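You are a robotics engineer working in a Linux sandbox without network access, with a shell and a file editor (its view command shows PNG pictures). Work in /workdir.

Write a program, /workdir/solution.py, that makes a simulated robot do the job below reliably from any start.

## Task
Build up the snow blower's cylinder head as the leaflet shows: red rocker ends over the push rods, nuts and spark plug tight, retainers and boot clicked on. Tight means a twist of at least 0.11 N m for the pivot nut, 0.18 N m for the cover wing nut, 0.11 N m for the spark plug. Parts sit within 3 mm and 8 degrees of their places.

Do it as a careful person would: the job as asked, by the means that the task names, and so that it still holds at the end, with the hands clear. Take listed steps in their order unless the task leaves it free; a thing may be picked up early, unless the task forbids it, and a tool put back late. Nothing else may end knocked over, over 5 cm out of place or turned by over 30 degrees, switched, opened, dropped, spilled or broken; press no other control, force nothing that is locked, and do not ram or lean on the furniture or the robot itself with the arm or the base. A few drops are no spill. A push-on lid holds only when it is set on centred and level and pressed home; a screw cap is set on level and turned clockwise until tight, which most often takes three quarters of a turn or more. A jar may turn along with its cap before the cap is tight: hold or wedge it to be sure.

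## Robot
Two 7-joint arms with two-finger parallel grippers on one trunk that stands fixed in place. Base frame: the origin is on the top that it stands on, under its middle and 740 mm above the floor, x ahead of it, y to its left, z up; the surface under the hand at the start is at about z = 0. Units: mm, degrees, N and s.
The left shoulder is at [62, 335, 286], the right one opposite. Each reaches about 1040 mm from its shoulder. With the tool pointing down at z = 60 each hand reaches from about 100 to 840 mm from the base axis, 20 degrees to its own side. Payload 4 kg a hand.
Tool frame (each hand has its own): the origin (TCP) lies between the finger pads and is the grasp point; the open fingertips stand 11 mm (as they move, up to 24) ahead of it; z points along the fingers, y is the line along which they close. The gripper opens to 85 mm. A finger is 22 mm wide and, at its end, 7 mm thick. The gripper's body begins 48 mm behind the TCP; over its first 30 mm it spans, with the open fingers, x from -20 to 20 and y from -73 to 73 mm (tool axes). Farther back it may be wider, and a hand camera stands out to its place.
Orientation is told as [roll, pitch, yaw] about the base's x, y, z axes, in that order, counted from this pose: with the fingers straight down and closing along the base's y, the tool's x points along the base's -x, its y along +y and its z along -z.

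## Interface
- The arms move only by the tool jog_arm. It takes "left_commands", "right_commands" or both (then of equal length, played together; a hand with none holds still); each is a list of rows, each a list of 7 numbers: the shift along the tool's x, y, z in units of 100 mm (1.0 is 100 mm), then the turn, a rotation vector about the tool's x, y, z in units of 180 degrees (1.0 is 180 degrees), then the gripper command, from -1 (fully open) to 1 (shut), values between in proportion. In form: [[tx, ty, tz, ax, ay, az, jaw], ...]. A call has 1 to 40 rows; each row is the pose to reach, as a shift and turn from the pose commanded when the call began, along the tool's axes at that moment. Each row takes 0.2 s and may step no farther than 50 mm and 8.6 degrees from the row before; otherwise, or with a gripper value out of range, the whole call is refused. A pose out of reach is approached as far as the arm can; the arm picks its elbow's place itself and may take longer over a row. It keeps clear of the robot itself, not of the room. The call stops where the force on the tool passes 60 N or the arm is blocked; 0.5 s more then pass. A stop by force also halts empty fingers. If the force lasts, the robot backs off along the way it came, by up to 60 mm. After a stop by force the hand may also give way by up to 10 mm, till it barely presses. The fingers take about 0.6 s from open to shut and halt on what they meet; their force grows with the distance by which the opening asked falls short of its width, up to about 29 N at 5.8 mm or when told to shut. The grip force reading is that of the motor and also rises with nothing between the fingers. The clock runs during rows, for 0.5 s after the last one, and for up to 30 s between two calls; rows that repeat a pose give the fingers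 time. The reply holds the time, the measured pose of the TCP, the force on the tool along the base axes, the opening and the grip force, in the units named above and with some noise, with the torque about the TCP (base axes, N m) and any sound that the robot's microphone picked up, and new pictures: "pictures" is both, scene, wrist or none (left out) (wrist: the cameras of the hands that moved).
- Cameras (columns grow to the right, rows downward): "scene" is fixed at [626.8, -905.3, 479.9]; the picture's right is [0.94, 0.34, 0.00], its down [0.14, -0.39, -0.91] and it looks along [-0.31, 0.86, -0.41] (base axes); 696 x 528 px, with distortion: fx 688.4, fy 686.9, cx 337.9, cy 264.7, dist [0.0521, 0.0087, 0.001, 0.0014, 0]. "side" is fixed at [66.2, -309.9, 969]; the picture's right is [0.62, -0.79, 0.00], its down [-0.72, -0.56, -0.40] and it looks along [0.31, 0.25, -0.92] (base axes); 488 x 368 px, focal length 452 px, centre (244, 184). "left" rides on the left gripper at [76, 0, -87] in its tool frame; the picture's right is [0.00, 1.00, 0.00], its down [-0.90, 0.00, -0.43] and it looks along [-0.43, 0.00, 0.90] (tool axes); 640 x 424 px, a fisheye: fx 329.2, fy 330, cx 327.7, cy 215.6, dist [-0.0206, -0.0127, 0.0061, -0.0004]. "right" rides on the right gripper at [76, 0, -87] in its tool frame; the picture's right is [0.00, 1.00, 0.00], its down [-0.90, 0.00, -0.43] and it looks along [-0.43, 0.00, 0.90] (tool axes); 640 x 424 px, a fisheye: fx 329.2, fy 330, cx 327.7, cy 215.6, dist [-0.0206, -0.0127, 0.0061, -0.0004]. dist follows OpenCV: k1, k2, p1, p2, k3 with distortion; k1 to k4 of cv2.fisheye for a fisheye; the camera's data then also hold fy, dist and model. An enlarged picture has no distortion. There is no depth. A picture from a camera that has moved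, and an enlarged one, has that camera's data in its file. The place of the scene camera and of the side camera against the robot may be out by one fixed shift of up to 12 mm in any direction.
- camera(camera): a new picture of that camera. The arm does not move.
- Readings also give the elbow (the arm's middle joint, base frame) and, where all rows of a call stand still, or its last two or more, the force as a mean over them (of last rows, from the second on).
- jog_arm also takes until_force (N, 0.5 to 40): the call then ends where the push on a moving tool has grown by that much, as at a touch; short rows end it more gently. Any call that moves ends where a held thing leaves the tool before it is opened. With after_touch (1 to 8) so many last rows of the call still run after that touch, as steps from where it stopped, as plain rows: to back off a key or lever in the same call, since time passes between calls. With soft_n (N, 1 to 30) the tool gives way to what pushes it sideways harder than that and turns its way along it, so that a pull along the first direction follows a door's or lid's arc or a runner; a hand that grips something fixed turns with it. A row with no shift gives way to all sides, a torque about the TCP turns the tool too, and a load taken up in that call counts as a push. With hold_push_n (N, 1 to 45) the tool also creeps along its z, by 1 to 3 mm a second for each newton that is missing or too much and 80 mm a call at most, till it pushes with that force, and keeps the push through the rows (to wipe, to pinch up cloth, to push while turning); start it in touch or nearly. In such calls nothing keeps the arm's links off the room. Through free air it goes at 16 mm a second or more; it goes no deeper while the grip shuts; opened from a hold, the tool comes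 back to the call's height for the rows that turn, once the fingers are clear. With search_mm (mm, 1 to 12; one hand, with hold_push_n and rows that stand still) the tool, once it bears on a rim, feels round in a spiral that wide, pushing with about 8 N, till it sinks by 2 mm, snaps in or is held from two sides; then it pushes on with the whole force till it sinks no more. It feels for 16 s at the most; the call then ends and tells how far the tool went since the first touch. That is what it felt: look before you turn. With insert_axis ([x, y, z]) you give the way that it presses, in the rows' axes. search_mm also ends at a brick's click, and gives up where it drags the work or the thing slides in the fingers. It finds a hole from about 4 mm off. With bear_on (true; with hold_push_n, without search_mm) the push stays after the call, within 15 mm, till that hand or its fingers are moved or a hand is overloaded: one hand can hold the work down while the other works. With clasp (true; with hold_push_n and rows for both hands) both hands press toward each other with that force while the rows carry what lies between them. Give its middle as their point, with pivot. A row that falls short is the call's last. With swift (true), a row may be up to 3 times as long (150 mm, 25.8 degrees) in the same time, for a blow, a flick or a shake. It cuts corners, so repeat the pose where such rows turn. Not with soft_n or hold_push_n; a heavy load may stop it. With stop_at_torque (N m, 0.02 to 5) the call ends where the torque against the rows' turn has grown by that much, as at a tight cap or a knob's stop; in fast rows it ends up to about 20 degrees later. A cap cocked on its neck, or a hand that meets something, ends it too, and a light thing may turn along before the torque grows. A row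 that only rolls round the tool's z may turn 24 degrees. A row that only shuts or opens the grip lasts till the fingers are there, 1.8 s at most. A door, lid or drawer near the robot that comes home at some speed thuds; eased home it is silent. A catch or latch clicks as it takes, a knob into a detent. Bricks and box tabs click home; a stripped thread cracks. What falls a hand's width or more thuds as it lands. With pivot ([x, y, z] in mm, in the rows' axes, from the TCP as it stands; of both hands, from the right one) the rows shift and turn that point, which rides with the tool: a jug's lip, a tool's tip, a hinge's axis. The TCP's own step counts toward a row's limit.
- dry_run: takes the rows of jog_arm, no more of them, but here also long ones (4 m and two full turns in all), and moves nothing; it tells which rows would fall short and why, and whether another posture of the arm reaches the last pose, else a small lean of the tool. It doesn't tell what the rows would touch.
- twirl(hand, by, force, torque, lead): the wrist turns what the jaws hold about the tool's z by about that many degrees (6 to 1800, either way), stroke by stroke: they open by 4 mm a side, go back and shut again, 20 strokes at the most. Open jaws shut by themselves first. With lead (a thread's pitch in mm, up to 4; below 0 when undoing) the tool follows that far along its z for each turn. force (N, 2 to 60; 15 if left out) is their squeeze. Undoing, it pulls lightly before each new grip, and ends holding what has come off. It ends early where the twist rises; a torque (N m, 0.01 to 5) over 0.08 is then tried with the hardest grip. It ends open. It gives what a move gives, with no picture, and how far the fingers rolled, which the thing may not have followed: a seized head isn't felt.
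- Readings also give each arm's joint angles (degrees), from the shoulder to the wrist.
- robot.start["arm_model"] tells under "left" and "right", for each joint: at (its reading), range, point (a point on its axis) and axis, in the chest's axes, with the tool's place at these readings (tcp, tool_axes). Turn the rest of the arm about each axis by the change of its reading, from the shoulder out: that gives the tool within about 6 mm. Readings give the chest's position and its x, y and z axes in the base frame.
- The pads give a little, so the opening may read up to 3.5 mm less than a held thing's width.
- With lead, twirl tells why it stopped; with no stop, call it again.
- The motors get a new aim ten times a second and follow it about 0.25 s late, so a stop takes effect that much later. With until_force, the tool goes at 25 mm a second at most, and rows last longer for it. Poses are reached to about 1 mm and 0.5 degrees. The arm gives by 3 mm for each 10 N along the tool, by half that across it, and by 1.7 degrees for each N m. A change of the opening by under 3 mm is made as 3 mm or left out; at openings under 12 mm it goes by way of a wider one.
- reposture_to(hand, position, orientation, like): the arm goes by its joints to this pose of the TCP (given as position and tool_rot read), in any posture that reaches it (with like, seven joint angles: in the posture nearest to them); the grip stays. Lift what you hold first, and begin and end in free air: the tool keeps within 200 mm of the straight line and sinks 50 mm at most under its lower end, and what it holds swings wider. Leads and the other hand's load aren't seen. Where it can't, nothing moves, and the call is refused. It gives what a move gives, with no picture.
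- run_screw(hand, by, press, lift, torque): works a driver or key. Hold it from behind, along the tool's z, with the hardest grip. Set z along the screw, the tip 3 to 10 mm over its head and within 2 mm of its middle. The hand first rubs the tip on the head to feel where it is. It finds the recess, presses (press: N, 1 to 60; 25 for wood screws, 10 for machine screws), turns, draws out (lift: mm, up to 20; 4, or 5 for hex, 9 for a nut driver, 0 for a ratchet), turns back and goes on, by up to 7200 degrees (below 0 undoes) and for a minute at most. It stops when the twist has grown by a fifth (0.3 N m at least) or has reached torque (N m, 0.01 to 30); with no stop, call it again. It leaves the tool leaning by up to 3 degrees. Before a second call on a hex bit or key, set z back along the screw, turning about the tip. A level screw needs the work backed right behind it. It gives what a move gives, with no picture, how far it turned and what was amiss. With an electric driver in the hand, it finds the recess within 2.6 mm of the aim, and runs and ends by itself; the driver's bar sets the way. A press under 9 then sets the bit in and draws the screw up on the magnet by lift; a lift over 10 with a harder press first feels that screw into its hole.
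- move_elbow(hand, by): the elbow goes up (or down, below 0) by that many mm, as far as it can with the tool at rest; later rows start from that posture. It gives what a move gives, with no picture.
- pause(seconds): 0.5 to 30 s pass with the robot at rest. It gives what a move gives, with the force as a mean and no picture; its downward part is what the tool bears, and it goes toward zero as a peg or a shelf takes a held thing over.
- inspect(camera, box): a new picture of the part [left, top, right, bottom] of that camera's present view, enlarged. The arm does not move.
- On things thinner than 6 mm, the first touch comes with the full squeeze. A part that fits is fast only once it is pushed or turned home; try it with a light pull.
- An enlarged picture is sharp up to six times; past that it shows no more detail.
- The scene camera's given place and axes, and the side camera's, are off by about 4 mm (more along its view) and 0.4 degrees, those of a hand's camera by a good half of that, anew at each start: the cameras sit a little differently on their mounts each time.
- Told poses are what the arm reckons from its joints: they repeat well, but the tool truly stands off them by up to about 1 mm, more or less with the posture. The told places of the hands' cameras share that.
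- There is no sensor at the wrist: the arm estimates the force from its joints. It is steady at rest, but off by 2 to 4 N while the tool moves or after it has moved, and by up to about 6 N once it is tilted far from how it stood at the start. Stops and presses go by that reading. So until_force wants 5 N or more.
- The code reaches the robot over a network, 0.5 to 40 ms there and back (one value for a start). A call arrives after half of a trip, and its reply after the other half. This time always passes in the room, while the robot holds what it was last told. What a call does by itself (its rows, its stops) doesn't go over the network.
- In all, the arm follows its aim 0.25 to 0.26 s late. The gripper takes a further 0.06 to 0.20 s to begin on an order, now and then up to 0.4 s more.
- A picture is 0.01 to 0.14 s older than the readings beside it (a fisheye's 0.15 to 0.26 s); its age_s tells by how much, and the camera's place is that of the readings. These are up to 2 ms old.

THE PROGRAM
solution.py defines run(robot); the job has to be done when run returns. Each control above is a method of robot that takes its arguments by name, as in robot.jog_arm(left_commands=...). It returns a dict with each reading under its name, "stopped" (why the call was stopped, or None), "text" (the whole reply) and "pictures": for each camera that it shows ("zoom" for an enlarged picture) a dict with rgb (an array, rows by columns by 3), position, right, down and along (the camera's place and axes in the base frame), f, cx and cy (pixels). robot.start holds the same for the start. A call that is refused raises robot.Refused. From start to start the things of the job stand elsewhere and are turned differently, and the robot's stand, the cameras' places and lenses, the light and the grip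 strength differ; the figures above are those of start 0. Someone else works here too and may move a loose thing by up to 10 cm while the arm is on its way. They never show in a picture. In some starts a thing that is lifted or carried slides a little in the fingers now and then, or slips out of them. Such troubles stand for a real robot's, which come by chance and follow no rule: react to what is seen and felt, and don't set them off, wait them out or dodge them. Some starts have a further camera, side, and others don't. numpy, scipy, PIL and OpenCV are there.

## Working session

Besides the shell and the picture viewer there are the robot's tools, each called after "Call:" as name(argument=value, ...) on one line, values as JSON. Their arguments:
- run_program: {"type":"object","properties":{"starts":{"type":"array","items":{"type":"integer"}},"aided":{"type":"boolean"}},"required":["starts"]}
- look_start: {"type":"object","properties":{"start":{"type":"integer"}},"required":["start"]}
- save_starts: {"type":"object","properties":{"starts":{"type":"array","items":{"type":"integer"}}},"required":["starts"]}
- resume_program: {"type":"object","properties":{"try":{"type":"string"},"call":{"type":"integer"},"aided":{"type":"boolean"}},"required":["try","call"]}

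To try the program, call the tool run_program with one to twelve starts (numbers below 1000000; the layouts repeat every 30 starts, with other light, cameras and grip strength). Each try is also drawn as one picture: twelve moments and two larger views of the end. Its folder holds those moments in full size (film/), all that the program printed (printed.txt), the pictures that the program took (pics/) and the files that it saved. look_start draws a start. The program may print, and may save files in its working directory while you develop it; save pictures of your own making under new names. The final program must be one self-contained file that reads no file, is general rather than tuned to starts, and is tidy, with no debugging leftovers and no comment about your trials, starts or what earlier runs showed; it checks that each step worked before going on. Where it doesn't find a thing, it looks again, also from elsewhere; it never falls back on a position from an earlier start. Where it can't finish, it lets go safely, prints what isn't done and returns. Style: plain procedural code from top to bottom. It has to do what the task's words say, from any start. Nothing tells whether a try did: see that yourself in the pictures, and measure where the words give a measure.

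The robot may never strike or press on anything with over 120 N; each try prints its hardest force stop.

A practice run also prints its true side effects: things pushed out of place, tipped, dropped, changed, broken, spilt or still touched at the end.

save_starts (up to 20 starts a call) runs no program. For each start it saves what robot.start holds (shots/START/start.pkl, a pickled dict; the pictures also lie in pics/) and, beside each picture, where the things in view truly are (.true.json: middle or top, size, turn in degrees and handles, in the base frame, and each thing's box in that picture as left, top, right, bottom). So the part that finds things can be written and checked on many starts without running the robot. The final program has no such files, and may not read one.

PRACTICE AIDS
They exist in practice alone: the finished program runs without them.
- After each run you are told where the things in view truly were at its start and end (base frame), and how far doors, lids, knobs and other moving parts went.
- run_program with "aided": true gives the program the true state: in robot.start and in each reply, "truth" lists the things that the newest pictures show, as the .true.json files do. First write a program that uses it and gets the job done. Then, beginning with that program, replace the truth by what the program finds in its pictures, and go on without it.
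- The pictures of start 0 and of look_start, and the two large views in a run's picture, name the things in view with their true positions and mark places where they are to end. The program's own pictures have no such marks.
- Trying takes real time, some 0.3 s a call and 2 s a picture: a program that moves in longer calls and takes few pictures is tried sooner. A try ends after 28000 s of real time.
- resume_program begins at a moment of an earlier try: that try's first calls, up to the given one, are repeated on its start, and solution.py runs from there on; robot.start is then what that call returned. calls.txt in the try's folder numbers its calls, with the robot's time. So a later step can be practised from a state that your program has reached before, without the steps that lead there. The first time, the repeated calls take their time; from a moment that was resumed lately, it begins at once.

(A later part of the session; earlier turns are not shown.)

```bash
cd /workdir; cat src/55_finding.py src/57_survey.py
```

```text
# --------------------------------------------------------------------------------------
# Finding parts by their colours and silhouettes
# --------------------------------------------------------------------------------------

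WOODEN = ("small board", "large board")


def soft_step(x):
    return 0.5 + 0.5 * np.tanh(x)


def balanced(view, gain):
    """Brightness, redness and yellowness of each pixel once the camera's colour cast is taken out."""
    red, green, blue = np.log(view["smooth"] * np.float32(gain) + 3).transpose(2, 0, 1)
    return np.exp(green), 100 * (red - green), 100 * (green - blue)


def colour_maps(view):
    """How well each pixel goes with each colour of the parts, from 0 to 1."""
    if "maps" not in view:
        light, redness, yellowness = balanced(view, state["gain"][view["hand"]])
        grey = soft_step((31 - redness - yellowness) / 9)
        gold = soft_step((yellowness - 0.5 * redness - 50) / 8) * soft_step((light - 40) / 12) * soft_step((60 - redness) / 8)
        orange = soft_step((redness - 0.6 * yellowness - 19) / 4) * soft_step((light * np.exp(redness / 100) - 70) / 15)
        foreign = np.maximum(grey, np.maximum(gold, orange))
        view["maps"] = {"dark": np.maximum(grey * soft_step((125 - light) / 35), 0.7 * soft_step((24 - light) / 6)),
                        "steel": (0.5 + 0.5 * grey * np.tanh((light - 50) / 20)) * (1 - gold),
                        "white": np.sqrt(grey) * soft_step((light - 110) / 30), "gold": gold, "orange": orange,
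                        "red": orange * soft_step((redness - yellowness - 45) / 15), "grey": grey,
                        "board": np.maximum(soft_step((redness - 25) / 3) * (1 - orange), 0.5 * orange),
                        "foreign": foreign, "wood": 1 - foreign}
    return view["maps"]


def paint(canvas, points, value):
    if len(points) > 2:
        cv2.fillConvexPoly(canvas, cv2.convexHull(np.int32(np.clip(points, -3e4, 3e4) * 8 + 0.5)), value, shift=3)


def silhouette(view, solids, T, canvas=None):
    canvas = np.zeros(view["rgb"].shape[:2], np.uint8) if canvas is None else canvas
    for body in solids:
        points = apply(T, body["corners"])
        if apply(inv(view["pose"]), points)[:, 2].min() < 20:
            points = apply(T, np.linspace(body["edges"][:, 0], body["edges"][:, 1], 30).reshape(-1, 3))
            points = points[apply(inv(view["pose"]), points)[:, 2] > 20]
        paint(canvas, pixels(view, points), 1)
    return canvas


def unclaimed(view, but=()):
    """The pixels that neither the fingers nor any known thing account for."""
    canvas = silhouette(view, finger_solids(view["gap"], view["gap"]), view["tool"])
    for name, thing in things.items():
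        if name not in but and name not in WOODEN:
            silhouette(view, SHAPES[thing["kind"]]["solids"], thing["pose"], canvas)
    return 1 - cv2.dilate(canvas, np.ones((5, 5), np.uint8)).astype(np.float32)


def sampled(picture, view, points):
    return cv2.remap(picture, pixels(view, points).astype(np.float32), None, cv2.INTER_LINEAR)


def level_grid(centre, radius, step, height=0.0):
    steps = np.arange(-radius, radius + 1, float(step))
    return np.dstack([*np.meshgrid(centre[0] + steps, centre[1] + steps), np.full((len(steps),) * 2, float(height))])


def find_sites(views, masks, centre, radius, colour="foreign", heights=(5, 17), least=22):
    """Places round the centre where something unknown lies, as (middle, half width)."""
    ground = level_grid(centre, radius, 2)
    found = np.zeros(ground.shape[:2], bool)
    for height in heights:
        seen = sum(sampled(mask, view, ground + Z * height) for view, mask in zip(views, masks))
        coloured = sum(sampled(colour_maps(view)[colour] * mask, view, ground + Z * height) for view, mask in zip(views, masks))
        found |= coloured > 0.55 * seen + 0.15
    on_leaflet = apply(inv(things["leaflet"]["pose"]), ground)
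    found &= (on_leaflet[..., 1] < -6) | (np.abs(on_leaflet[..., 0]) > 240)
    found = cv2.morphologyEx(found.astype(np.uint8), cv2.MORPH_CLOSE, np.ones((3, 3), np.uint8))
    stats = cv2.connectedComponentsWithStats(found)[2][1:]
    return [(ground[y, x] + (w - 1, h - 1, 12), float(max(w, h)))
            for x, y, w, h, area in sorted(stats, key=lambda row: -row[4]) if area >= least and max(w, h) < 110]


def attitudes(kind):
    """The ways in which a part of this kind may be turned."""
    ups, yaw_step, yaw_span = RESTS[kind]
    round_part = kind in ("spring", "retainer", "nut", "rod", "boot", "plug")
    return np.array([turn(Z * yaw) @ turn_between(unit(up), Z) for up in ups
                     for yaw in range(0, 1 if round_part and abs(up[2]) > 0.99 else yaw_span, yaw_step)])


def leaning(tilts, azimuths=(0,)):
    return [turn(Z * azimuth) @ turn(Y * tilt) @ Z for tilt in tilts for azimuth in (azimuths if tilt % 180 else (0,))]


RESTS = {"spring": (leaning((0, 30, 60, 90)), 20, 360), "retainer": (leaning((0, 25, 45, 65, 90)), 20, 360),
         "nut": (leaning((0, 30, 60, 90)), 20, 360), "rod": (leaning((0, 78, 90)), 6, 360),
         "boot": (leaning((0, 70, 90, 110, 180)), 12, 360), "plug": (leaning((0, 64, 77, 90, 103, 116)), 10, 360),
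         "rocker": ([turn(Y * roll) @ turn(X * pitch) @ Z for roll in (0, 90, 180, 270) for pitch in (-16, 0, 16)]
                    + leaning((35,), (0, 180)), 10, 360),
         "wing nut": (leaning((0, 25, 50, 80, 110, 145, 180), range(0, 180, 45)), 20, 360),
         "cover": (leaning((0,)), 6, 180)}


def silhouette_search(kind, site, views, masks, levels=(0, 6, 12)):
    """The poses at the site at which the part's silhouette goes best with the views, with their scores."""
    form, turns, (middle, extent) = SHAPES[kind], attitudes(kind), site
    scale = max(1.2, form["radius"] / 18)
    half, spread = int(form["radius"] / scale) + 4, max(8.0, extent - form["radius"] / 2)
    colours = sorted({body["colour"] for body in form["solids"]})
    lifts = -(form["corners"] @ turns[:, 2].T).min(axis=0)
    steps = np.arange(-spread, spread + 0.1, max(scale, spread / 14))
    grid = np.stack(np.meshgrid(steps, steps, np.array(levels, float)), axis=-1).reshape(-1, 3)
    places = middle * (1, 1, 0) + grid + lifts[:, None, None] * Z
    centre = places.mean(axis=(0, 1))
    total = np.zeros(places.shape[:2])
    for view, mask in zip(views, masks):
        sight = unit(centre - eye_of(view))
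        axes = turn_between(Z, sight)[:, :2]
        distance = norm(centre - eye_of(view))

        def flattened(points):
            return points @ axes / scale / (1 + points @ sight / distance)[..., None]

        offsets = flattened(places - centre)
        wide = int(np.abs(offsets).max()) + 1
        lattice = np.arange(-wide - half, wide + half + 1) * scale
        plane = centre + np.dstack(np.meshgrid(lattice, lattice)) @ axes.T
        crop = np.stack([sampled((2 * colour_maps(view)[colour] - 1) * mask, view, plane) for colour in colours + ["wood"]])
        patches = np.lib.stride_tricks.sliding_window_view(crop, (len(crop), 2 * half + 1, 2 * half + 1))
        templates = np.zeros((len(turns), *patches.shape[-3:]), np.float32)
        for template, R in zip(templates, turns):
            labels = np.zeros(template.shape[1:], np.uint8)
            for body in sorted(form["solids"], key=lambda body: -body["middle"] @ R.T @ sight):
                paint(labels, 0.94 * flattened(body["corners"] @ R.T) + half, 1 + colours.index(body["colour"]))
            template[:-1] = (labels == np.arange(1, len(crop))[:, None, None]) * (0.6 / np.count_nonzero(labels))
            rim = (cv2.dilate(labels, np.ones((5, 5), np.uint8)) > 0) & (labels == 0)
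            template[-1] = rim * (0.4 / rim.sum())
        scores = templates.reshape(len(turns), -1) @ patches.reshape((2 * wide + 1) ** 2, -1).T
        total += np.take_along_axis(scores, (np.round(offsets) + wide).astype(int) @ (1, 2 * wide + 1), axis=1) / len(views)
    return [(total[i].max(), pose(turns[i], places[i, total[i].argmax()])) for i in np.argsort(-total.max(axis=1))]


def silhouette_match(kind, T, views, masks):
    """How well the colours in and round the part's silhouette go with it, from -1 to 1."""
    sums, weights = np.zeros(2), np.zeros(2)
    for view, mask in zip(views, masks):
        maps = colour_maps(view)
        solids = sorted(SHAPES[kind]["solids"], key=lambda body: -norm(apply(T, body["middle"]) - eye_of(view)))
        labels = np.zeros(mask.shape, np.uint8)
        for i, body in enumerate(solids):
            paint(labels, pixels(view, apply(T, body["corners"])), i + 1)
        per_mm = view["f"] / norm(T[:3, 3] - eye_of(view))
        rim = (cv2.dilate(labels, np.ones((int(3 * per_mm) * 2 + 1,) * 2, np.uint8)) > 0) & (labels == 0)
        for part, region, colour in [(0, labels == i + 1, body["colour"]) for i, body in enumerate(solids)] + [(1, rim, "wood")]:
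            weight = (4 if colour == "red" else 1) / per_mm ** 2
            sums[part] += weight * (2 * maps[colour][region] - 1) @ mask[region]
            weights[part] += weight * (0.15 + 0.85 * mask[region]).sum()
    return float(sums / (weights + 5) @ (0.6, 0.4))


def same_attitude(kind, A, B):
    if kind in ("rocker", "wing nut", "cover"):
        twins = (B,) if kind == "rocker" else (B, B @ upright(0, 0, 0, 180))
        return min(norm(step_between(A, twin)[3:]) for twin in twins) < 24
    apart = angle(A[:3, 2], B[:3, 2])
    return (apart if kind in ("boot", "plug") else min(apart, 180 - apart)) < 24


def bulky(but=()):
    return [(SHAPES[thing["kind"]]["solids"], thing["pose"]) for name, thing in things.items()
            if name not in but and thing["kind"] in ("head", "cover", "trunk", "leaflet")]


def lowest(kind, T):
    return float(apply(T, SHAPES[kind]["corners"])[:, 2].min())


def laid_flat(kind, T):
    """The nearest pose in which the part rests flat on the bench or a board, if there is one close by."""
    up = T[2, :3]
    rests = {"rocker": (Z, X, -X), "plug": (Z,), "wing nut": (Z, -Z), "cover": (Z,)}.get(kind, (Z, -Z, unit(up * (1, 1, 0))))
    rest = max(rests, key=lambda rest: rest @ up)
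    if angle(rest, up) > 16:
        return None
    flat = pose(T[:3, :3] @ turn_between(rest, up), T[:3, 3])
    level = min((0, 11.8), key=lambda level: abs(level - lowest(kind, flat)))
    return shifted(flat, Z * (level - lowest(kind, flat))) if abs(level - lowest(kind, flat)) < 6.5 else None


def fitted(kind, T, views, masks, covers):
    """The pose refined on the edges, and how sure it is that the part lies there, from about 0 to 1."""
    form = SHAPES[kind]
    per_mm = min(view["f"] / norm(T[:3, 3] - eye_of(view)) for view in views)
    reaches = [max(3, int(mm * per_mm)) for mm in ((12, 6, 3, 2) if kind == "cover" else (4, 2, 0.8))]
    poses = [(0, refine(form, T, views, firmness_of((4, 4, 4, 12, 12, 12)), reaches, covers))]
    for flat in filter(lambda flat: flat is not None, (laid_flat(kind, T), laid_flat(kind, poses[0][1]))):
        poses.append((0.05, refine(form, flat, views, firmness_of((4, 4, 0.4, 0.1, 0.1, 12)), reaches, covers)))
    return max([(0.5 * silhouette_match(kind, T, views, masks) + 0.6 * edge_match(form, T, views, covers, max(1.0, 0.25 * per_mm))
                 + bonus + 0.05 * min(0.0, lowest(kind, T) + 1.5), T) for bonus, T in poses], key=lambda fit: fit[0])


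def look_alikes(kind, T):
    """Other poses in which the part would look much the same."""
    if kind == "rocker":
        core = pose(None, -Z)
        return [T @ core @ pose(turn(Z * yaw) @ turn(Y * roll)) @ inv(core) for yaw in (0, 180) for roll in (0, 90, 180, 270)][1:]
    if kind == "rod" and abs(T[2, 2]) < 0.7:
        return [T @ pose(None, slide * Z) for slide in (-18, -9, -4, 4, 9, 18)]
    if kind == "plug":
        return [T @ upright(0, 0, 0, spin) for spin in (-20, 20)]
    return [T @ FLIP] if kind in ("boot", "wing nut") else []


def best_fit(kind, starts, views, masks, covers):
    """The best of the fits from these poses and from their winner's look-alikes, as (sureness, pose)."""
    best = max([fitted(kind, T, views, masks, covers) for T in starts], key=lambda fit: fit[0])
    others = [fitted(kind, T, views, masks, covers) for T in look_alikes(kind, best[1])] if best[0] > 0.4 else []
    log("alike", kind, np.round([best[0]] + [fit[0] for fit in others], 2))
    return max([best, *others], key=lambda fit: fit[0])


def showing(point, views, masks, share=0.5):
    """The views in which nothing known hides the point, and their masks."""
    clear = [i for i, (view, mask) in enumerate(zip(views, masks)) if sampled(mask, view, point + PROBES[None]).mean() > share]
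    return [views[i] for i in clear], [masks[i] for i in clear]


def identify(site, kinds, views, masks, but=(), tries=4):
    """For each likely kind, the best fit at the site as (sureness, kind, pose)."""
    views, masks = showing(site[0], views, masks)
    ranked = {kind: silhouette_search(kind, site, views, masks) for kind in kinds
              if views and SHAPES[kind]["radius"] < 2.3 * site[1] + 8}
    least = max([0.1] + [poses[0][0] - 0.25 for poses in ranked.values()])
    results = []
    for kind, poses in ranked.items():
        starts = []
        for score, T in poses:
            if score > least and len(starts) < tries and not any(same_attitude(kind, T, start) for start in starts):
                starts.append(T)
        starts += [T for score, T in poses if score > least and T[2, 2] > 0.999 and not any(T is start for start in starts)][:1]
        if starts:
            sureness, T = best_fit(kind, starts, views, masks, bulky(but))
            results.append((sureness, kind, T))
    return sorted(results, key=lambda result: -result[0])


# --------------------------------------------------------------------------------------
# Locating the head, the boards and the leaflet
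# --------------------------------------------------------------------------------------

BENCH_COLOUR, DECK_COLOUR = np.array([177.0, 150.0, 110.6]), np.array([155.0, 155.0, 155.0])


def colour_gain(views, grid, colour):
    """The factors that give the surface under this grid its known colour."""
    seen = np.concatenate([sampled(view["smooth"], view, grid).reshape(-1, 3) for view in views])
    return colour / np.median(seen[(seen.max(axis=1) < 245) & (seen.max(axis=1) > 5)], axis=0)


def find_rectangle(views, colour, size, grid, allowed, yaws=range(0, 180, 3)):
    """The pose on the grid at which a rectangle of this colour stands out best from what is round it."""
    masks = [unclaimed(view, [name for name in things if things[name]["kind"] not in ("trunk", "arm base")]) for view in views]
    seen = sum(sampled(mask, view, grid) for view, mask in zip(views, masks))
    picture = sum(sampled((2 * colour_maps(view)[colour] - 1) * mask, view, grid) for view, mask in zip(views, masks))
    picture /= np.maximum(seen, 1)
    step = grid[0, 1, 0] - grid[0, 0, 0]
    offsets = level_grid((0, 0), step * int((norm(size) / 2 + 25) / step), step)
< truncated lines 272-339 >
... """The best fit of the head near these guesses, as (edge match, pose). The parts on it hide some of it."""
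    fitted_parts = [(SHAPES[thing["kind"]]["solids"], on_head(thing["pose"])) for thing in things.values() if "seat" in thing]
    starts = [shifted(T, (x, y, 0)) for T in guesses for x in (0, -8, 8) for y in (0, -8, 8)]
    return max([fit_level("head", [T], views, [*covers, *[(solids, T @ P) for solids, P in fitted_parts]], (16, 12, 6, 3))
                for T in starts], key=lambda fit: fit[0])


def find_head_again(hand):
    """Looks for the head round where it stood: from several sides, or from where the hand is if that holds a part."""
    head = things["head"]["pose"]
    target = head[:3, 3] + 50 * Z
    views = [snap(hand, target, 220)] if state["held"][hand] else look_at(hand, target, 220, 400, 3, list(things))
    if views:
        match, T = fit_head([head, *head_guesses(views, "foreign", head[:3, 3], 130)], views)
        log("head again", round(match, 2), step_between(head, T), fit=("head", T, views, ()))
        if match > 0.25:
            move_head(T)
            state["lost"].pop("head", None)


def calibrate_on_head(hand):
    """Finds the colour cast and the mounting error of this hand's camera from views of the head."""
    activate(hand)
    state["gain"].setdefault(hand, state["gain"]["right"])
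    for _ in range(3):
        middle = things["head"]["pose"][:3, 3]
        views = look_at(hand, middle + 60 * Z, 115, 280, 4, ["head"])
        if not views:
            return
        before, state["gain"][hand] = state["gain"][hand], colour_gain(views, level_grid(middle, 45, 3, DECK), DECK_COLOUR)
        match, T = find_head(views, middle, 110)
        if match > 0.25 and norm(T[:3, 3] - middle) < 30:
            T = calibrate(hand, T, views)
            log("calibrated", hand, len(views), round(match, 2), state["mount"][hand], step_between(things["head"]["pose"], T), fit=("head", T, [aligned(view) for view in views], ()))
            return move_head(T)
        state["gain"][hand] = before
        find_head_again(hand)
    raise Trouble("the cylinder head was not found again from close by")


def survey_bench():
    """Finds the furnishings from high over the bench and sets up both hand cameras."""
    for x, aside, z in ((330, 0, 490), (280, 70, 520), (370, 120, 500)):
        lookout = pose(turn(Z * 215) @ turn(Y * -6) @ DOWN, (x, min(-250, tool_pose("left")[1, 3] - 300) - aside, z))
        follow("right", sweep("right", tool_pose("right"), lookout) + [lookout] * 2)
        if find_furnishings([snap("right", np.array([*p, 0.0]), 420) for p in ((230, 50), (380, -190), (500, -420))]):
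            break
    else:
        raise Trouble("the cylinder head and the parts boards were not found")
    park("right")
    behind = apply(inv(state["bench"]), tool_pose("left")[:3, 3])[1]
    glide("left", shifted(tool_pose("left"), -state["bench"][:3, 1] * max(0, behind - 120)))
    for hand in HANDS:
        calibrate_on_head(hand)


# --------------------------------------------------------------------------------------
# Keeping track of the loose parts
# --------------------------------------------------------------------------------------

COUNTS = {"spring": 2, "retainer": 2, "rod": 2, "rocker": 2, "nut": 2, "plug": 1, "cover": 1, "wing nut": 1, "boot": 1}
SURE = 0.58     # from this sureness on, a fit is taken to be a part


def loose_parts(kinds=tuple(COUNTS)):
    return [name for name, thing in things.items() if thing["kind"] in kinds and "seat" not in thing]


def seated_at(place):
    return next((name for name, thing in things.items() if "seat" in thing and norm(thing["seat"] - place) < 0.1), None)


def missing_kinds():
    kinds = [thing["kind"] for thing in things.values()]
    return [kind for kind in COUNTS if kinds.count(kind) < COUNTS[kind]]


def is_plausible(kind, T):
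    """Whether the part could lie there: not in another part or the leaflet, nor where close looks have twice denied it."""
    x, y, _ = apply(inv(things["leaflet"]["pose"]), T[:3, 3])
    return ((abs(x) > 216 or y < -3) and all(norm(things[name]["pose"][:3, 3] - T[:3, 3]) > 9 for name in loose_parts())
            and sum(denied == kind and norm(place - T[:3, 3]) < 30 for denied, place in state["mistaken"]) < 2)


def add_part(kind, T):
    """Notes a part that was missing. Tells whether it did."""
    if kind not in missing_kinds() or not is_plausible(kind, T):
        return False
    name = next(name for name in (kind + " 1", kind + " 2") if name not in things)
    things[name] = {"kind": kind, "pose": T @ FLIP if kind == "retainer" and T[2, 2] < 0 else T, "failed": []}
    if kind not in missing_kinds():
        state["lost"].pop(kind, None)
    log("found", name, T[:3, 3], T[:3, 2])
    return True


def forget(name, last_seen):
    log("forget", name, last_seen)
    state["lost"][things.pop(name)["kind"]] = last_seen * (1, 1, 0)


def forget_vanished(views):
    for name in loose_parts():
        kind, T = things[name]["kind"], things[name]["pose"]
        clear, masks = showing(T[:3, 3], views, [unclaimed(view, [name]) for view in views], 0.99)
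        if clear and kind != "rod" and fitted(kind, T, clear, masks, bulky([name]))[0] < 0.42:
            forget(name, T[:3, 3])


def note_standing_rods(views, centre, radius):
    """Notes rods that stand in their holders or on end. They mirror the wood, so only their edges and tips show."""
    board, masks = things["small board"]["pose"], [unclaimed(view) for view in views]
    covers = bulky() + [(SHAPES["small board"]["solids"], board)]
    starts = [("rod", board @ pose(None, (x, 60, 45))) for x in (-80, 80)]
    for level in (0, 11.8) if "rod" in state["lost"] else ():
        tips = find_sites(views, masks, centre, radius, "foreign", (level + 65.5,), 3)
        starts += [("rod ends", pose(None, (*tip[:2], level + 33.2))) for tip, extent in tips if extent < 7]
    for form, T in starts:
        T = refine(SHAPES["rod"], T, views, firmness_of((1.5, 1.5, 0.4, 1, 1, 1)), (5, 3), covers)
        log("standing", form, round(edge_match(SHAPES[form], T, views, covers), 2), T[:3, 3])
        if edge_match(SHAPES[form], T, views, covers) > 0.5:
            add_part("rod", T)


def note_parts(views, centre, radius):
    """Brings what is known about the loose parts round the centre up to date."""
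    forget_vanished(views)
    if "rod" in missing_kinds():
        note_standing_rods(views, centre, radius)
    masks = [unclaimed(view) for view in views]
    for middle, extent in find_sites(views, masks, centre, radius + 40, "orange", (45,)) if "cover" in missing_kinds() else ():
        for sureness, kind, T in identify((middle + 30 * Z, extent), ["cover"], views, masks):
            if sureness > SURE - 0.08:
                add_part(kind, T)
    tried = []
    while True:
        masks = [unclaimed(view) for view in views]
        fits = []
        for site in find_sites(views, masks, centre, radius):
            if site[1] < 70 and not any(norm(site[0] - middle) < 2.5 and abs(site[1] - extent) < 2.5 for middle, extent in tried):
                kinds = [kind for kind in missing_kinds() if kind != "cover"]
                found = [(sureness + 0.25 * min(1, SHAPES[kind]["radius"] / site[1]), kind, T)
                         for sureness, kind, T in identify(site, kinds, views, masks, tries=2)
                         if sureness > SURE and is_plausible(kind, T)]
                log("site", site[0][:2], site[1], [(round(fit[0], 2), fit[1]) for fit in found])
                if found:
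                    fits.append(max(found, key=lambda fit: fit[0]))
                else:
                    tried.append(site)
        if not [add_part(kind, T) for _, kind, T in sorted(fits, key=lambda fit: -fit[0])].count(True):
            return


def search_round(hand, centre, radius, count=2):
    """Looks for parts round the centre, from other sides than before."""
    earlier = state.setdefault("searched from", {}).setdefault((*np.round(centre[:2] / 60), radius), [])
    views = look_at(hand, centre + 10 * Z, radius + 25, 150 + 1.5 * radius, count, loose_parts(["cover"]), earlier)
    earlier += [eye_of(view) for view in views]
    for board in WOODEN:
        if views and norm(things[board]["pose"][:3, 3] - centre) < 120:
            match, T = fit_level(board, [things[board]["pose"]], views, bulky())
            log("board", round(match, 2), step_between(things[board]["pose"], T), fit=(board, T, views, bulky()))
            if match > 0.3:
                things[board]["pose"] = T
    if views:
        note_parts(views, centre, radius)


def direction_bins(across):
    return np.round(np.arctan2(across[:, 1], across[:, 0]) / np.pi * 8).astype(int) % 8


def stray_edges(view, known):
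    """For eight directions, how near each pixel lies to such an edge that the known (shape, pose) pairs don't account for."""
    dx, dy = [cv2.Sobel(np.log(view["smooth"] + 20), -1, *order, scale=0.25) for order in ((1, 0), (0, 1))]
    slopes = [np.linalg.norm(dx * np.cos(a) + dy * np.sin(a), axis=2) for a in np.arange(8) * np.pi / 8]
    slopes = np.float32([np.maximum(0, slopes[i] - 1.5 * slopes[i - 4]) for i in range(8)])
    maps = slopes ** 2 / (slopes ** 2 + 0.12 ** 2)
    for form, T in known:
        edges = edge_evidence(form, T, view, 1, [(other_form["solids"], P) for other_form, P in known if P is not T])
        for (u, v), i in zip(pixels(view, edges["points"]).round().astype(int).tolist(), direction_bins(edges["across"])):
            for j in (i - 1, i, i - 7):
                cv2.circle(maps[j], (u, v), 5, 0, -1)
    maps = np.array([cv2.GaussianBlur(cv2.dilate(layer, np.ones((7, 7), np.uint8)), (0, 0), 2) for layer in maps])
    return maps - 0.7 * np.array([cv2.blur(layer, (41, 41)) for layer in maps])


def resting_places(kind, R, cloud):
    """Where on the deck's cloud of points a part that is turned by R (in the head's axes) comes to rest, in steps of 3 mm."""
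    tops = np.zeros((101, 101))
    np.maximum.at(tops, tuple(np.round(cloud[:, :2] / 3).astype(int).T + 50), cloud[:, 2])
    points = SHAPES[kind]["cloud"] @ R.T
    points = points[np.argsort(points[:, 2])]
    cells, lowest_in_cell = np.unique(np.round(0.8 * points[:, :2] / 3).astype(int), axis=0, return_index=True)
    heights = np.max([tops[22 + i:79 + i, 31 + j:70 + j] - z for (i, j), z in zip(cells, points[lowest_in_cell, 2])], axis=0)
    return np.dstack([*np.mgrid[-84:85:3, -57:58:3], heights]).reshape(-1, 3)


def poses_on_head(kind, views, known):
    """The poses on the head at which a part's outline meets the most stray edges, the best first."""
    head, form = things["head"]["pose"], SHAPES[kind]
    cloud = np.concatenate([apply(on_head(T), other_form["cloud"]) for other_form, T in known])
    maps, found = [stray_edges(view, known) for view in views], []
    for R in attitudes(kind):
        places, T = apply(head, resting_places(kind, R, cloud)), head @ pose(R, DECK * Z)
        scores = np.zeros(len(places))
        for view, layers in zip(views, maps):
            edges = edge_evidence(form, T, view, 1)
            some = slice(None, None, len(edges["points"]) // 40 + 1)
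            u, v = np.clip(pixels(view, places[:, None] + edges["points"][some] - T[:3, 3]).round().astype(int),
                           0, np.array(layers.shape[:0:-1]) - 1).transpose(2, 0, 1)
            scores += layers[direction_bins(edges["across"][some]), v, u].mean(axis=1)
        found.append((scores.max(), pose(T, places[scores.argmax()])))
    return [T for _, T in sorted(found, key=lambda entry: -entry[0])]


def fit_among(kind, T, views, covers):
    """The pose refined on the edges, and the share of its whole outline, hidden or not, that the views confirm."""
    match, T = close_fit(kind, [T], views, firmness_of((3, 3, 3, 10, 10, 10)), covers)
    shown, whole = [sum(len(outline(SHAPES[kind], T, view, hiding)) for view in views) for hiding in (covers, ())]
    return match * shown / (whole + 1), T


def note_parts_on_head(views, kinds):
    """Notes missing parts that have dropped on the head, where colours tell too little."""
    known = [(SHAPES[thing["kind"]], thing["pose"]) for name, thing in things.items() if name == "head" or "seat" in thing]
    covers = [(form["solids"], T) for form, T in known]
    found = []
    for kind in set(kinds) & set(missing_kinds()) - {"cover"}:
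        seats = [things["head"]["pose"] @ pose(None, place) for step, place in STEPS if step == kind and not seated_at(place)]
        fits = [fit_among(kind, T, views, covers) for T in poses_on_head(kind, views, known)[:16] + seats]
        fits += [fit_among(kind, T, views, covers) for T in look_alikes(kind, max(fits, key=lambda fit: fit[0])[1])]
        found += [(match, kind, T) for match, T in fits if match > 0.4]
        log("on head", kind, np.round([fit[0] for fit in fits], 2), fit=(kind, max(fits, key=lambda fit: fit[0])[1], views, covers))
    any(add_part(kind, T) for _, kind, T in sorted(found, key=lambda fit: -fit[0]))


def search_head(kinds):
    middle = things["head"]["pose"][:3, 3]
    activate(hand_for(middle))
    views = look_at(state["hand"], middle + 60 * Z, 115, 280, 3, list(things), state.get("head seen from", ()))
    state["head seen from"] = [eye_of(view) for view in views[:1]]
    if views:
        match, T = fit_head([things["head"]["pose"]], views)
        if match > 0.25:
            move_head(T)
            note_parts_on_head(views, kinds)


def hand_for(point):
    """The hand that has the best view of the point, the one at work if it will do."""
    def sides(hand):
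        return sum(reach_margin(hand, rolled(hand, point + 110 * Z + 45 * turn(Z * yaw) @ X, -Z, 0)) > 6
                   for yaw in range(0, 360, 45))

    hand = state["hand"]
    return hand if sides(hand) >= min(6, sides(other(hand))) else other(hand)


def search_for(kinds):
    """Looks over the bench, ever wider and with both hands, until no part of these kinds is missing."""
    zones = [(things[name]["pose"][:3, 3], 190) for name in (*WOODEN, "head")]
    outskirts = [(apply(state["bench"], (x, y, 0)), 190) for x, y in ((240, -200), (520, -170), (0, -200), (650, 30),
                                                                      (-170, 30), (40, 170))]
    clues = [(state["lost"][kind], 130) for kind in kinds if kind in state["lost"]]
    for hand, places in (("right", clues + zones), ("right", clues + zones[:2]), ("left", clues + zones[::2]),
                         ("right", outskirts + zones)):
        for centre, radius in places:
            if set(kinds) & set(missing_kinds()):
                activate(hand_for(centre) if radius < 190 else hand)
                search_round(state["hand"], centre, radius)
        if not set(kinds) & set(missing_kinds()):
            return
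        if clues or len(places) > 3:
            search_head(kinds)
    state["mistaken"] = []
```

```bash
cd /workdir; cat src/75_assembly.py src/79_run.py; cat tmp/rival.py tmp/ctx.py tmp/sub.py
```

```text
# --------------------------------------------------------------------------------------
# Fitting the parts to the head
# --------------------------------------------------------------------------------------

# Each step of the leaflet: the part's kind, and its middle's place on the head once it is fitted.
STEPS = ([("spring", (x, VALVE_Y, 63.0)) for x in VALVES_X] + [("retainer", (x, VALVE_Y, 78.0)) for x in VALVES_X]
         + [("rod", (x, ROD_Y, 53.2)) for x in VALVES_X] + [("rocker", (x, 0, 93.4)) for x in VALVES_X]
         + [("nut", (x, 0, 104.4)) for x in VALVES_X]
         + [("plug", (*PLUG_HOLE, 74.1)), ("cover", (*CENTRE_STUD, 91.3)), ("wing nut", (*CENTRE_STUD, 140.3)),
            ("boot", (*PLUG_HOLE, 93.6))])
# How high a part rests over its place before it is screwed or clicked on, and how far it slides to get there.
REST = {"retainer": 2.0, "nut": 5.2, "plug": 5.2, "wing nut": 6.6, "boot": 0.9}
ENTRY = {"spring": 34, "retainer": 10, "rod": 32, "rocker": 23, "nut": 6, "plug": 7, "cover": 30, "wing nut": 7, "boot": 30}
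# Where the fingers hold a threaded part: their tips' height on the head, the width held and the opening between strokes.
SPIN_GRIP = {"nut": (104.5, 16.6, 22), "plug": (78.0, 12, 20), "wing nut": (133.1, 16, 48)}
TIGHTEN_GRIP = {**SPIN_GRIP, "plug": (59.5, 20, 31)}
PITCH = {"nut": 1.0, "plug": 1.25, "wing nut": 1.0}
TIGHTEN_STEP = {"nut": 11, "plug": 3, "wing nut": 7}
# The twist is read with much noise, so the last five strokes have to reach both a peak and a sum of sizes (N m).
TIGHT = {"nut": (0.14, 0.35), "plug": (0.22, 0.4), "wing nut": (0.26, 0.4)}
# Where the fingertips bear on a part that clicks on, and their opening.
PRESS_GRIP = {"retainer": (82.0, 9), "boot": (113.6, 0)}


def seats_of(kind, place):
    yaws = {"rocker": (0,), "cover": (0, 180)}.get(kind, range(0, 360, 15))
    return [things["head"]["pose"] @ upright(*place[:2], place[2] + REST.get(kind, 0), yaw) for yaw in yaws]


def look_at_head(hand, place):
    """Renews the head's pose from where the hand stands."""
    view = snap(hand, apply(things["head"]["pose"], (place[0] / 2, place[1] / 2, DECK)), 120)
    covers = fingers_in(view)
    if state["held"][hand]:
        covers.append((SHAPES[things[state["held"][hand]]["kind"]]["solids"], held_pose(hand)))
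    match, T = fit_head([things["head"]["pose"]], [view], covers)
    log("head", round(match, 2), step_between(things["head"]["pose"], T), fit=("head", T, [view], covers))
    if match < 0.3:
        state["lost"]["head"] = things["head"]["pose"][:3, 3]
        raise Trouble("the cylinder head is not where it was seen")
    move_head(T)


def aim_for(hand, seat):
    """The tool pose that brings the held part to this pose on the head, turning a round part no more than needed."""
    goal = things["head"]["pose"] @ seat
    if things[state["held"][hand]]["kind"] in ROUND:
        now = held_pose(hand)
        goal = pose(turn_between(now[:3, 2], goal[:3, 2]) @ now[:3, :3], goal[:3, 3])
    return goal @ inv(state["grip"])


def line_up(hand, seat, opening):
    """Brings the held part from its hovering place to just over where it goes in."""
    name = state["held"][hand]
    look_in_hand(hand)
    look_at_head(hand, seat[:3, 3])
    goal = aim_for(hand, seat)
    room = finger_clearance(goal, max(finger_gap(hand), opening - 12), opening, obstacles([name], goal[:3, 3]))
    log("line up", round(room, 1), round(angle(goal[:3, 2], -Z), 1))
    if room < 0.2 or reach_margin(hand, goal) < -3:
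        raise Trouble("the %s has slid too far in the fingers" % things[name]["kind"])
    glide(hand, shifted(goal, Z * (ENTRY[things[name]["kind"]] + 3)), 6, 1)


def lower_in(hand, seat):
    """Lowers the held part to where it rests, feeling for the way in if it lands on a rim. Tells whether it got there."""
    def height():
        return on_head(held_pose(hand))[2, 3] - seat[2, 3]

    glide(hand, shifted(aim_for(hand, seat), -Z * 2.5), 2.5, 1, until_force=7)
    log("landed", round(height(), 2))
    things[state["held"][hand]]["sank"] = height() < 0.15
    if height() > 1.5:
        follow(hand, [tool_pose(hand)] * 3, hold_push_n=8, search_mm=3)
        log("searched", round(height(), 2))
    return height() < 2 and finger_gap(hand) > 2.5


def put_on(hand, place, plan):
    """Carries the held part to the head and lets go of it where it rests."""
    name, seat, opening = state["held"][hand], on_head(plan["pose"]), plan["opening"]
    hover = ENTRY[things[name]["kind"]] + 12
    goal = aim = on_head(plan["way"][-1])
    travel(hand, shifted(plan["way"][-1], Z * max(hover, CRUISE + hang(hand) - goal[2, 3])), hang(hand))
    look_at_head(hand, place)
    for _ in range(3):
        if not glide(hand, shifted(things["head"]["pose"] @ aim, Z * hover), 25, 2):
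            break
        line_up(hand, seat, opening)
        aim = on_head(aim_for(hand, seat))
        if lower_in(hand, seat):
            let_go(hand, opening)
            things[name]["seat"] = np.array(place)
            rise(hand, 35)
            return
        rise(hand, hover - (on_head(held_pose(hand))[2, 3] - seat[2, 3]))
    raise Trouble("the %s did not go on" % things[name]["kind"])


def shows_red_end(T, views):
    cap = apply(T, (0, ROD_Y, 6) + PROBES[None] / 4)
    log("red", [round(float(sampled(colour_maps(view)["red"], view, cap).mean()), 2) for view in views])
    return any(sampled(colour_maps(view)["red"], view, cap).mean() > 0.25 for view in views)


def fit_on_seat(name, views, covers):
    """The edge match and the pose of a part that should be on or over its seat."""
    thing = things[name]
    T, flipped = on_head(thing["pose"]), thing["pose"][2, 2] < 0
    T = pose(turn_between(T[:3, 2], -Z if flipped else Z) @ T[:3, :3], (*thing["seat"][:2], max(T[2, 3], thing["seat"][2])))
    spins = (0, -20, 20) if thing["kind"] in ("plug", "wing nut") else (0,)
    starts = [things["head"]["pose"] @ shifted(T, Z * lift) @ upright(0, 0, 0, spin) for lift in (0, 3) for spin in spins]
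    match, T = close_fit(thing["kind"], starts, views, firmness_of((0.4, 0.4, 3, 1, 1, 10)), covers, 2.5)
    return match * (thing["kind"] != "rocker" or shows_red_end(T, views)), T


def check_on_seat(hand, name, thorough=False):
    """Looks at a part that was put on the head, from more sides if in doubt. Gives its height over its place."""
    thing = things[name]
    look_at_head(hand, thing["seat"])
    size = SHAPES[thing["kind"]]["radius"] + 16
    views = [snap(hand, thing["pose"][:3, 3], size)]
    covers = fingers_in(views[0]) + neighbours(name)
    match, T = fit_on_seat(name, views, covers)
    if match < 0.3 or thorough:
        log("doubt", round(match, 2), fit=(thing["kind"], T, views, covers))
        rise(hand, 45)
        views, covers = look_at(hand, thing["pose"][:3, 3], size, 170 + size, 2, list(things)), neighbours(name)
        match, T = fit_on_seat(name, views, covers) if views else (match, T)
    off = on_head(T)[:3, 3] - thing["seat"]
    log("on seat", name, round(match, 2), off, round(angle(T[:3, 2], Z), 1), round(yaw_of(on_head(T))), fit=(thing["kind"], T, views, covers))
    if match < 0.22 or norm(off[:2]) > 2.5:
        thing["doubts"] = thing.get("doubts", 0) + 1
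        if thing["doubts"] > (3 if thing.get("started") else 1):
            forget(name, T[:3, 3])
        state["lost"]["head"] = things["head"]["pose"][:3, 3]
        raise Trouble("the %s is not on its seat" % thing["kind"])
    thing["pose"] = T
    return off[2]


def turning_range(hand, name, tips, narrow, wide):
    """The TCP's point for fingertips at this height over the part, and the highest and lowest free wrist angle there."""
    point = apply(things["head"]["pose"], (*things[name]["seat"][:2], tips + fingertip(narrow)))
    cloud = obstacles([name], point, 300)
    near = cloud[np.linalg.norm(cloud - point, axis=1) < 130]
    runs = [[]]
    for roll in range(148, -149, -4):
        T = rolled(hand, point, -Z, roll)
        if within_reach(hand, T) and palm_clearance(T, cloud) > 6 and finger_clearance(T, narrow, wide, near) > 1.2:
            runs[-1].append(roll)
        else:
            runs.append([])
    now = roll_of(hand, tool_pose(hand))
    run = max(runs, key=lambda run: len(run) and len(run) + 3 - abs(now - np.mean(run)) / 90)
    if not run:
        raise Trouble("the %s hand has no room at the %s" % (hand, things[name]["kind"]))
    return point, run[0], run[-1]


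def lowest_roll(hand, low):
    """The wrist angle, low at the least, to which the arm can roll before its drifting elbow nears the wall."""
    here = tool_pose(hand)
    rolls = np.arange(roll_of(hand, here), low - 8, -8)
    postures = postures_along(hand, [here @ pose(turn(Z * (rolls[0] - roll))) for roll in rolls], posture(hand))
    return max([low] + [roll + 8 for roll, joints in zip(rolls, postures[1:]) if elbow_room(hand, joints) < 15])


def roll_by(hand, degrees, pace, **stop):
    """Rolls the wrist clockwise about the axis that it was last told, which a gripped part may have pulled it off."""
    turns = np.linspace(0, degrees, int(np.ceil(abs(degrees) / pace)) + 1).tolist()
    rows = [[0, 0, 0, 0, 0, angle_so_far / 180, jaw_of(hand)] for angle_so_far in turns + turns[-1:]]
    control("jog_arm", **{hand + "_commands": rows}, **stop)


def roll_to(hand, point, roll):
    """Rolls the wrist to this angle where it stands, and ends over the point."""
    roll_by(hand, roll_of(hand, tool_pose(hand)) - roll, ROLL_STEP)
    if norm(tool_pose(hand)[:3, 3] - point) > 1.1 or angle(tool_pose(hand)[:3, 2], -Z) > 1:
        glide(hand, rolled(hand, point, -Z, roll), rest=1)


def reach_down(hand, point, roll, opening, high, low):
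    """Brings the open fingers round a part on the head."""
    here = tool_pose(hand)
    if (norm(here[:3, 3] - point) < 3 and angle(here[:3, 2], -Z) < 2 and low - 4 < roll_of(hand, here) < high + 4
            and abs(state["opening"][hand] - opening) < 1):
        return
    if here[2, 3] < point[2] + 22:
        rise(hand, point[2] + 24 - here[2, 3])
    T = rolled(hand, point, -Z, roll)
    travel(hand, shifted(T, Z * max(24, min(60, tool_pose(hand)[2, 3] - point[2]))), opening=opening)
    glide(hand, shifted(T, Z * 12), 15)
    glide(hand, T, 5, 1, until_force=9)
    if norm(tool_pose(hand)[:3, 3] - point) > 2.5:
        raise Trouble("the fingers did not get down beside the part")


def stroke(hand, point, start, by, opening, pace, **stop):
    """Grips, turns clockwise and lets go. Gives the twist at the end, and how far the hand turned."""
    roll_to(hand, point, start)
    state["opening"][hand] = 0
    roll_by(hand, by, pace, **stop)
    loaded, turned, gap = state["reading"][hand + "_torque"][2], start - roll_of(hand, tool_pose(hand)), finger_gap(hand)
    set_opening(hand, opening)
    log("stroke", round(start), round(by), round(turned), gap, round(loaded - state["reading"][hand + "_torque"][2], 2))
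    if gap < 2.5:
        raise Trouble("there is nothing between the fingers")
    return loaded - state["reading"][hand + "_torque"][2], turned


def square_on(hand, name, point, high, phase, period):
    """The highest wrist angle at which the fingers stand square to the part's wings or flats."""
    roll = roll_of(hand, pose(turn(Z * (yaw_of(things[name]["pose"]) + phase)) @ DOWN, point))
    return high - (high - roll) % period


def note_turn(name, degrees):
    thing = things[name]
    thing["pose"] = pose(turn(-Z * degrees) @ thing["pose"][:3, :3],
                         thing["pose"][:3, 3] - Z * PITCH[thing["kind"]] * degrees / 360)


def spin(hand, name, degrees):
    """Runs the part down its thread by quick strokes. Tells whether the twist stopped them."""
    kind = things[name]["kind"]
    tips, width, opening = SPIN_GRIP[kind]
    point, high, low = turning_range(hand, name, tips, width, opening)
    log("range", high, low)
    winged = kind == "wing nut"
    reach_down(hand, point, square_on(hand, name, point, high, 0, 180) if winged else high, opening, high, low)
    low = lowest_roll(hand, low)
    while degrees > 0:
        start = square_on(hand, name, point, high, 0, 180) if winged else high
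        by = min(start - low, 270)
        if by < 20:
            raise Trouble("the %s hand cannot turn the %s" % (hand, kind))
        turned = stroke(hand, point, start, by, opening, ROLL_STEP, **{"stop_at_torque": 0.3} if winged else {})[1]
        note_turn(name, turned)
        if turned < by - 8:
            return True
        degrees -= by
    return False


def tighten(hand, name, twists):
    """Turns on by short, slow strokes and notes their twists. Tells whether these rose far enough."""
    kind = things[name]["kind"]
    tips, width, opening = TIGHTEN_GRIP[kind]
    point, high, low = turning_range(hand, name, tips, width, opening)
    roll = {"plug": square_on(hand, name, point, high, 30, 60), "wing nut": square_on(hand, name, point, high, 0, 180),
            "nut": high}[kind]
    log("range", high, low, roll)
    reach_down(hand, point, roll, opening, high, low)
    low = lowest_roll(hand, low)
    for _ in range(9):
        twist, turned = stroke(hand, point, roll, TIGHTEN_STEP[kind], opening, 2)
        twists.append(twist)
        if max(twists[-5:]) > TIGHT[kind][0] and np.abs(twists[-5:]).sum() > TIGHT[kind][1]:
            return True
        roll -= TIGHTEN_STEP[kind]
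        note_turn(name, turned)
        if roll - TIGHTEN_STEP[kind] < low - 4:
            break
    return False


def screw_on(hand, name):
    kind = things[name]["kind"]
    height, stopped, twists = check_on_seat(hand, name), False, []
    if not things[name].get("started"):
        if kind == "nut" and height < 2 and check_on_seat(hand, name, True) < 2:
            del things[name]["seat"]
            raise Trouble("the nut has slid down its stud without taking the thread")
        things[name]["started"], height = True, REST[kind]
    idle_rounds = 0
    while height > 0.4 and idle_rounds < (1 if height < 1.5 else 3):
        stopped = spin(hand, name, min(height / PITCH[kind] * 360, 720))
        before, height = height, check_on_seat(hand, name)
        idle_rounds += height > before - 0.3
    if height > 1.5:
        raise Trouble("the %s does not go down its thread" % kind)
    for _ in range(4):
        if not stopped:
            spin(hand, name, 300 if kind == "plug" else 160)
            check_on_seat(hand, name)
        if tighten(hand, name, twists):
            return
        stopped = np.abs(twists[-5:]).sum() > TIGHT[kind][1] / 2
    raise Trouble("the %s does not get tight" % kind)


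def click_on(hand, name):
    """Presses the part home. A retainer's looks don't tell its way up: one that sinks deep or twice fails to click is turned over."""
    thing, kind = things[name], things[name]["kind"]
    check_on_seat(hand, name)
    top, gap = PRESS_GRIP[kind]
    point, high, low = turning_range(hand, name, top, gap, gap)
    T = rolled(hand, point, -Z, np.clip(roll_of(hand, tool_pose(hand)), min(low + 8, high), max(high - 8, low)))
    travel(hand, shifted(T, Z * 30), opening=gap)
    set_opening(hand, gap)
    glide(hand, shifted(T, Z * 6), 12, 1)
    for depth in (6, 8, 10):
        if not state["clicked"] and (depth == 6 or tool_force(hand)[2] < 28):
            glide(hand, shifted(T, -Z * depth), 1.5, 2)
            log("press", depth, tool_force(hand), state["clicked"])
    rise(hand, 32)
    set_opening(hand, 36)
    check_on_seat(hand, name)
    if not state["clicked"]:
        if kind == "retainer":
            del thing["seat"]
            thing["jammed"] = not (thing["sank"] or thing.get("jammed"))
            thing["pose"] = thing["pose"] @ (np.eye(4) if thing["jammed"] else FLIP)
        raise Trouble("the %s did not click on" % kind)


def fasten(name):
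    """Screws or clicks the part on, if it is of that kind, and checks it."""
    hand, kind, middle = state["hand"], things[name]["kind"], things[name]["pose"][:3, 3]
    if norm(tool_pose(hand)[:3, 3] - middle) > SHAPES[kind]["radius"] + 65:
        hand = hand_for(middle)
        activate(hand)
        point, high, low = turning_range(hand, name, middle[2] + SHAPES[kind]["radius"] + 25, 30, 30)
        travel(hand, rolled(hand, point, -Z, (high + low) / 2), opening=30)
    if kind in PITCH:
        screw_on(hand, name)
    elif kind in PRESS_GRIP:
        click_on(hand, name)
    elif check_on_seat(hand, name) > 2.2 and check_on_seat(hand, name, True) > 2.2:
        del things[name]["seat"]
        raise Trouble("the %s is not down on its seat" % kind)


def next_move(kind, place):
    """A loose part of this kind and the plan for its next move toward the place. With no plan, it has been pushed instead."""
    if not loose_parts([kind]):
        search_for([kind])
    names = sorted(loose_parts([kind]), key=lambda name: (len(things[name]["failed"]), name != state.get("last")))
    names = [name for name in names if lowest(kind, things[name]["pose"]) > 18] or names
    if not names:
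        raise Trouble("no %s was found" % kind)
    for name in names:
        examine(name)
        plan = plan_move(name, seats_of(kind, place), [state["hand"], other(state["hand"])])
        log("PLAN", name, plan and (plan["hand"], plan["moves"], plan["grasp"]["pose"][:3].ravel(), round(plan["pick"]["room"], 1), round(plan["place"]["room"], 1)))
        if plan:
            state["last"] = name
            return name, plan
    for name in names:
        shove = plan_push(name, False) or plan_push(name, True)
        log("PUSH", name, shove and (shove[0], shove[1][-1][:3].ravel(), shove[2][:3, 3], shove[3]))
        if shove:
            push(name, *shove)
            return name, None
        things[name]["failed"] = []
    raise Trouble("there is no way to grasp the %s" % kind)


def fit_part(kind, place):
    """Brings a part of this kind to its place, by way of the bench if it has to be turned, and fastens it there."""
    for _ in range(8):
        if seated_at(place):
            return fasten(seated_at(place))
        name, plan = next_move(kind, place)
        if plan:
            pick_up(name, plan)
            if plan["place"]["seated"]:
                state["clicked"] = False
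                put_on(plan["hand"], place, plan["place"])
            else:
                set_down(plan["hand"], plan["place"])
    raise Trouble("the %s could not be turned the right way" % kind)


def recover():
    """Gets the working hand empty and clear after a step went wrong, and finds the head again if it was moved."""
    hand = state["hand"]
    follow(hand, [tool_pose(hand)] * 3)
    if state["held"][hand] and finger_gap(hand) < 2.5:
        forget(state["held"][hand], tool_pose(hand)[:3, 3])
        state["held"][hand] = None
    withdraw(hand)
    if "head" in state["lost"] and state["held"][hand]:
        find_head_again(hand)
    if state["held"][hand]:
        put_aside(hand)
    if "head" in state["lost"]:
        find_head_again(hand)
    search_for(list(state["lost"]))


def do_step(kind, place):
    """Tries a step of the leaflet until it has worked. Gives what stood in the way, if it never did."""
    trouble = None
    for _ in range(8):
        try:
            if trouble:
                recover()
            return fit_part(kind, place)
        except (Trouble, state["robot"].Refused) as error:
            trouble = str(error)
            log("TROUBLE", trouble)
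    return trouble


def leave():
    """Sets down what is held and raises the hand."""
    hand = state["hand"]
    withdraw(hand)
    if state["held"][hand] and finger_gap(hand) > 2.5:
        put_aside(hand)
    travel(hand, ready_pose(hand))


def run(robot):
    begin(robot)
    done = 0
    try:
        survey_bench()
        search_for(list(COUNTS))
        for kind, place in STEPS:
            trouble = do_step(kind, place)
            if trouble:
                raise Trouble(trouble)
            done += 1
    except (Trouble, robot.Refused) as error:
        print("Not finished: %s. Still to be fitted: %s." % (error, ", ".join(kind for kind, _ in STEPS[done:])))
    try:
        leave()
    except (Trouble, robot.Refused) as error:
        print("The hand could not be drawn back: %s." % error)
    if done == len(STEPS):
        print("The cylinder head is built up.")
import sys; sys.path.insert(0,'/workdir/tmp')
from ctx import *
import re
KS=['spring','retainer','rocker','nut','wing nut','boot','plug']
runs=sys.argv[1:]
for f in sorted(sum([glob.glob('/workdir/runs/%s/log.txt'%r) for r in runs],[])):
    run=f.split('/')[3]; last=[]; done=set()
    for l in open(f):
        m=re.search(r'inspect -> v(\d+)',l)
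        if m: last.append(int(m.group(1)))
        elif l.startswith('examine'):
            name=re.match(r'examine (.*? \d)',l).group(1); kind=name[:-2]; ns=last[-2:]; last=[]
            if kind not in ('nut','spring') or len(ns)<2: continue
            views=ctx(run,*ns)
            if name not in things or lowest(kind,things[name]['pose'])>18: continue
            middle=things[name]['pose'][:3,3]; masks=[unclaimed(v,[name]) for v in views]; t=time.time()
            fits=identify((middle,SHAPES[kind]['radius']/2+8),KS,views,masks,[name])
            own=max([s for s,k,T in fits if k==kind]+[0]); oth=max([(s,k) for s,k,T in fits if k!=kind]+[(0,'')])
            print(run,name,ns[0],round(own,2),round(oth[0],2),oth[1],'margin',round(own-oth[0],2),'t',round(time.time()-t,1),flush=True)
        elif not l.startswith(('#','alike','reposture','SWING')): last=[]
import sys; sys.path.insert(0,'/workdir/dev')
from off import *
def ctx(run,*ns):
    r='/workdir/runs/'+run; d=pickle.load(open('%s/v%03d.pkl'%(r,ns[0]),'rb'))
    things.clear(); things.update(d['things']); state.update(mount=d['mount'],gain=d['gain'],bench=d['bench'],held=d['held'],grip=d['grip'],lost={})
    return [loadview('%s/v%03d'%(r,n)) for n in ns]
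def sub(p,a,b):
    p='/workdir/src/'+p if '/' not in p else p
    s=open(p).read(); assert s.count(a)==1,(p,s.count(a),a); open(p,'w').write(s.replace(a,b,1))
def between(p,a,b,new):
    p='/workdir/src/'+p if '/' not in p else p
    s=open(p).read(); i=s.index(a); j=s.index(b,i) if b else len(s); open(p,'w').write(s[:i]+new+s[j:])
```

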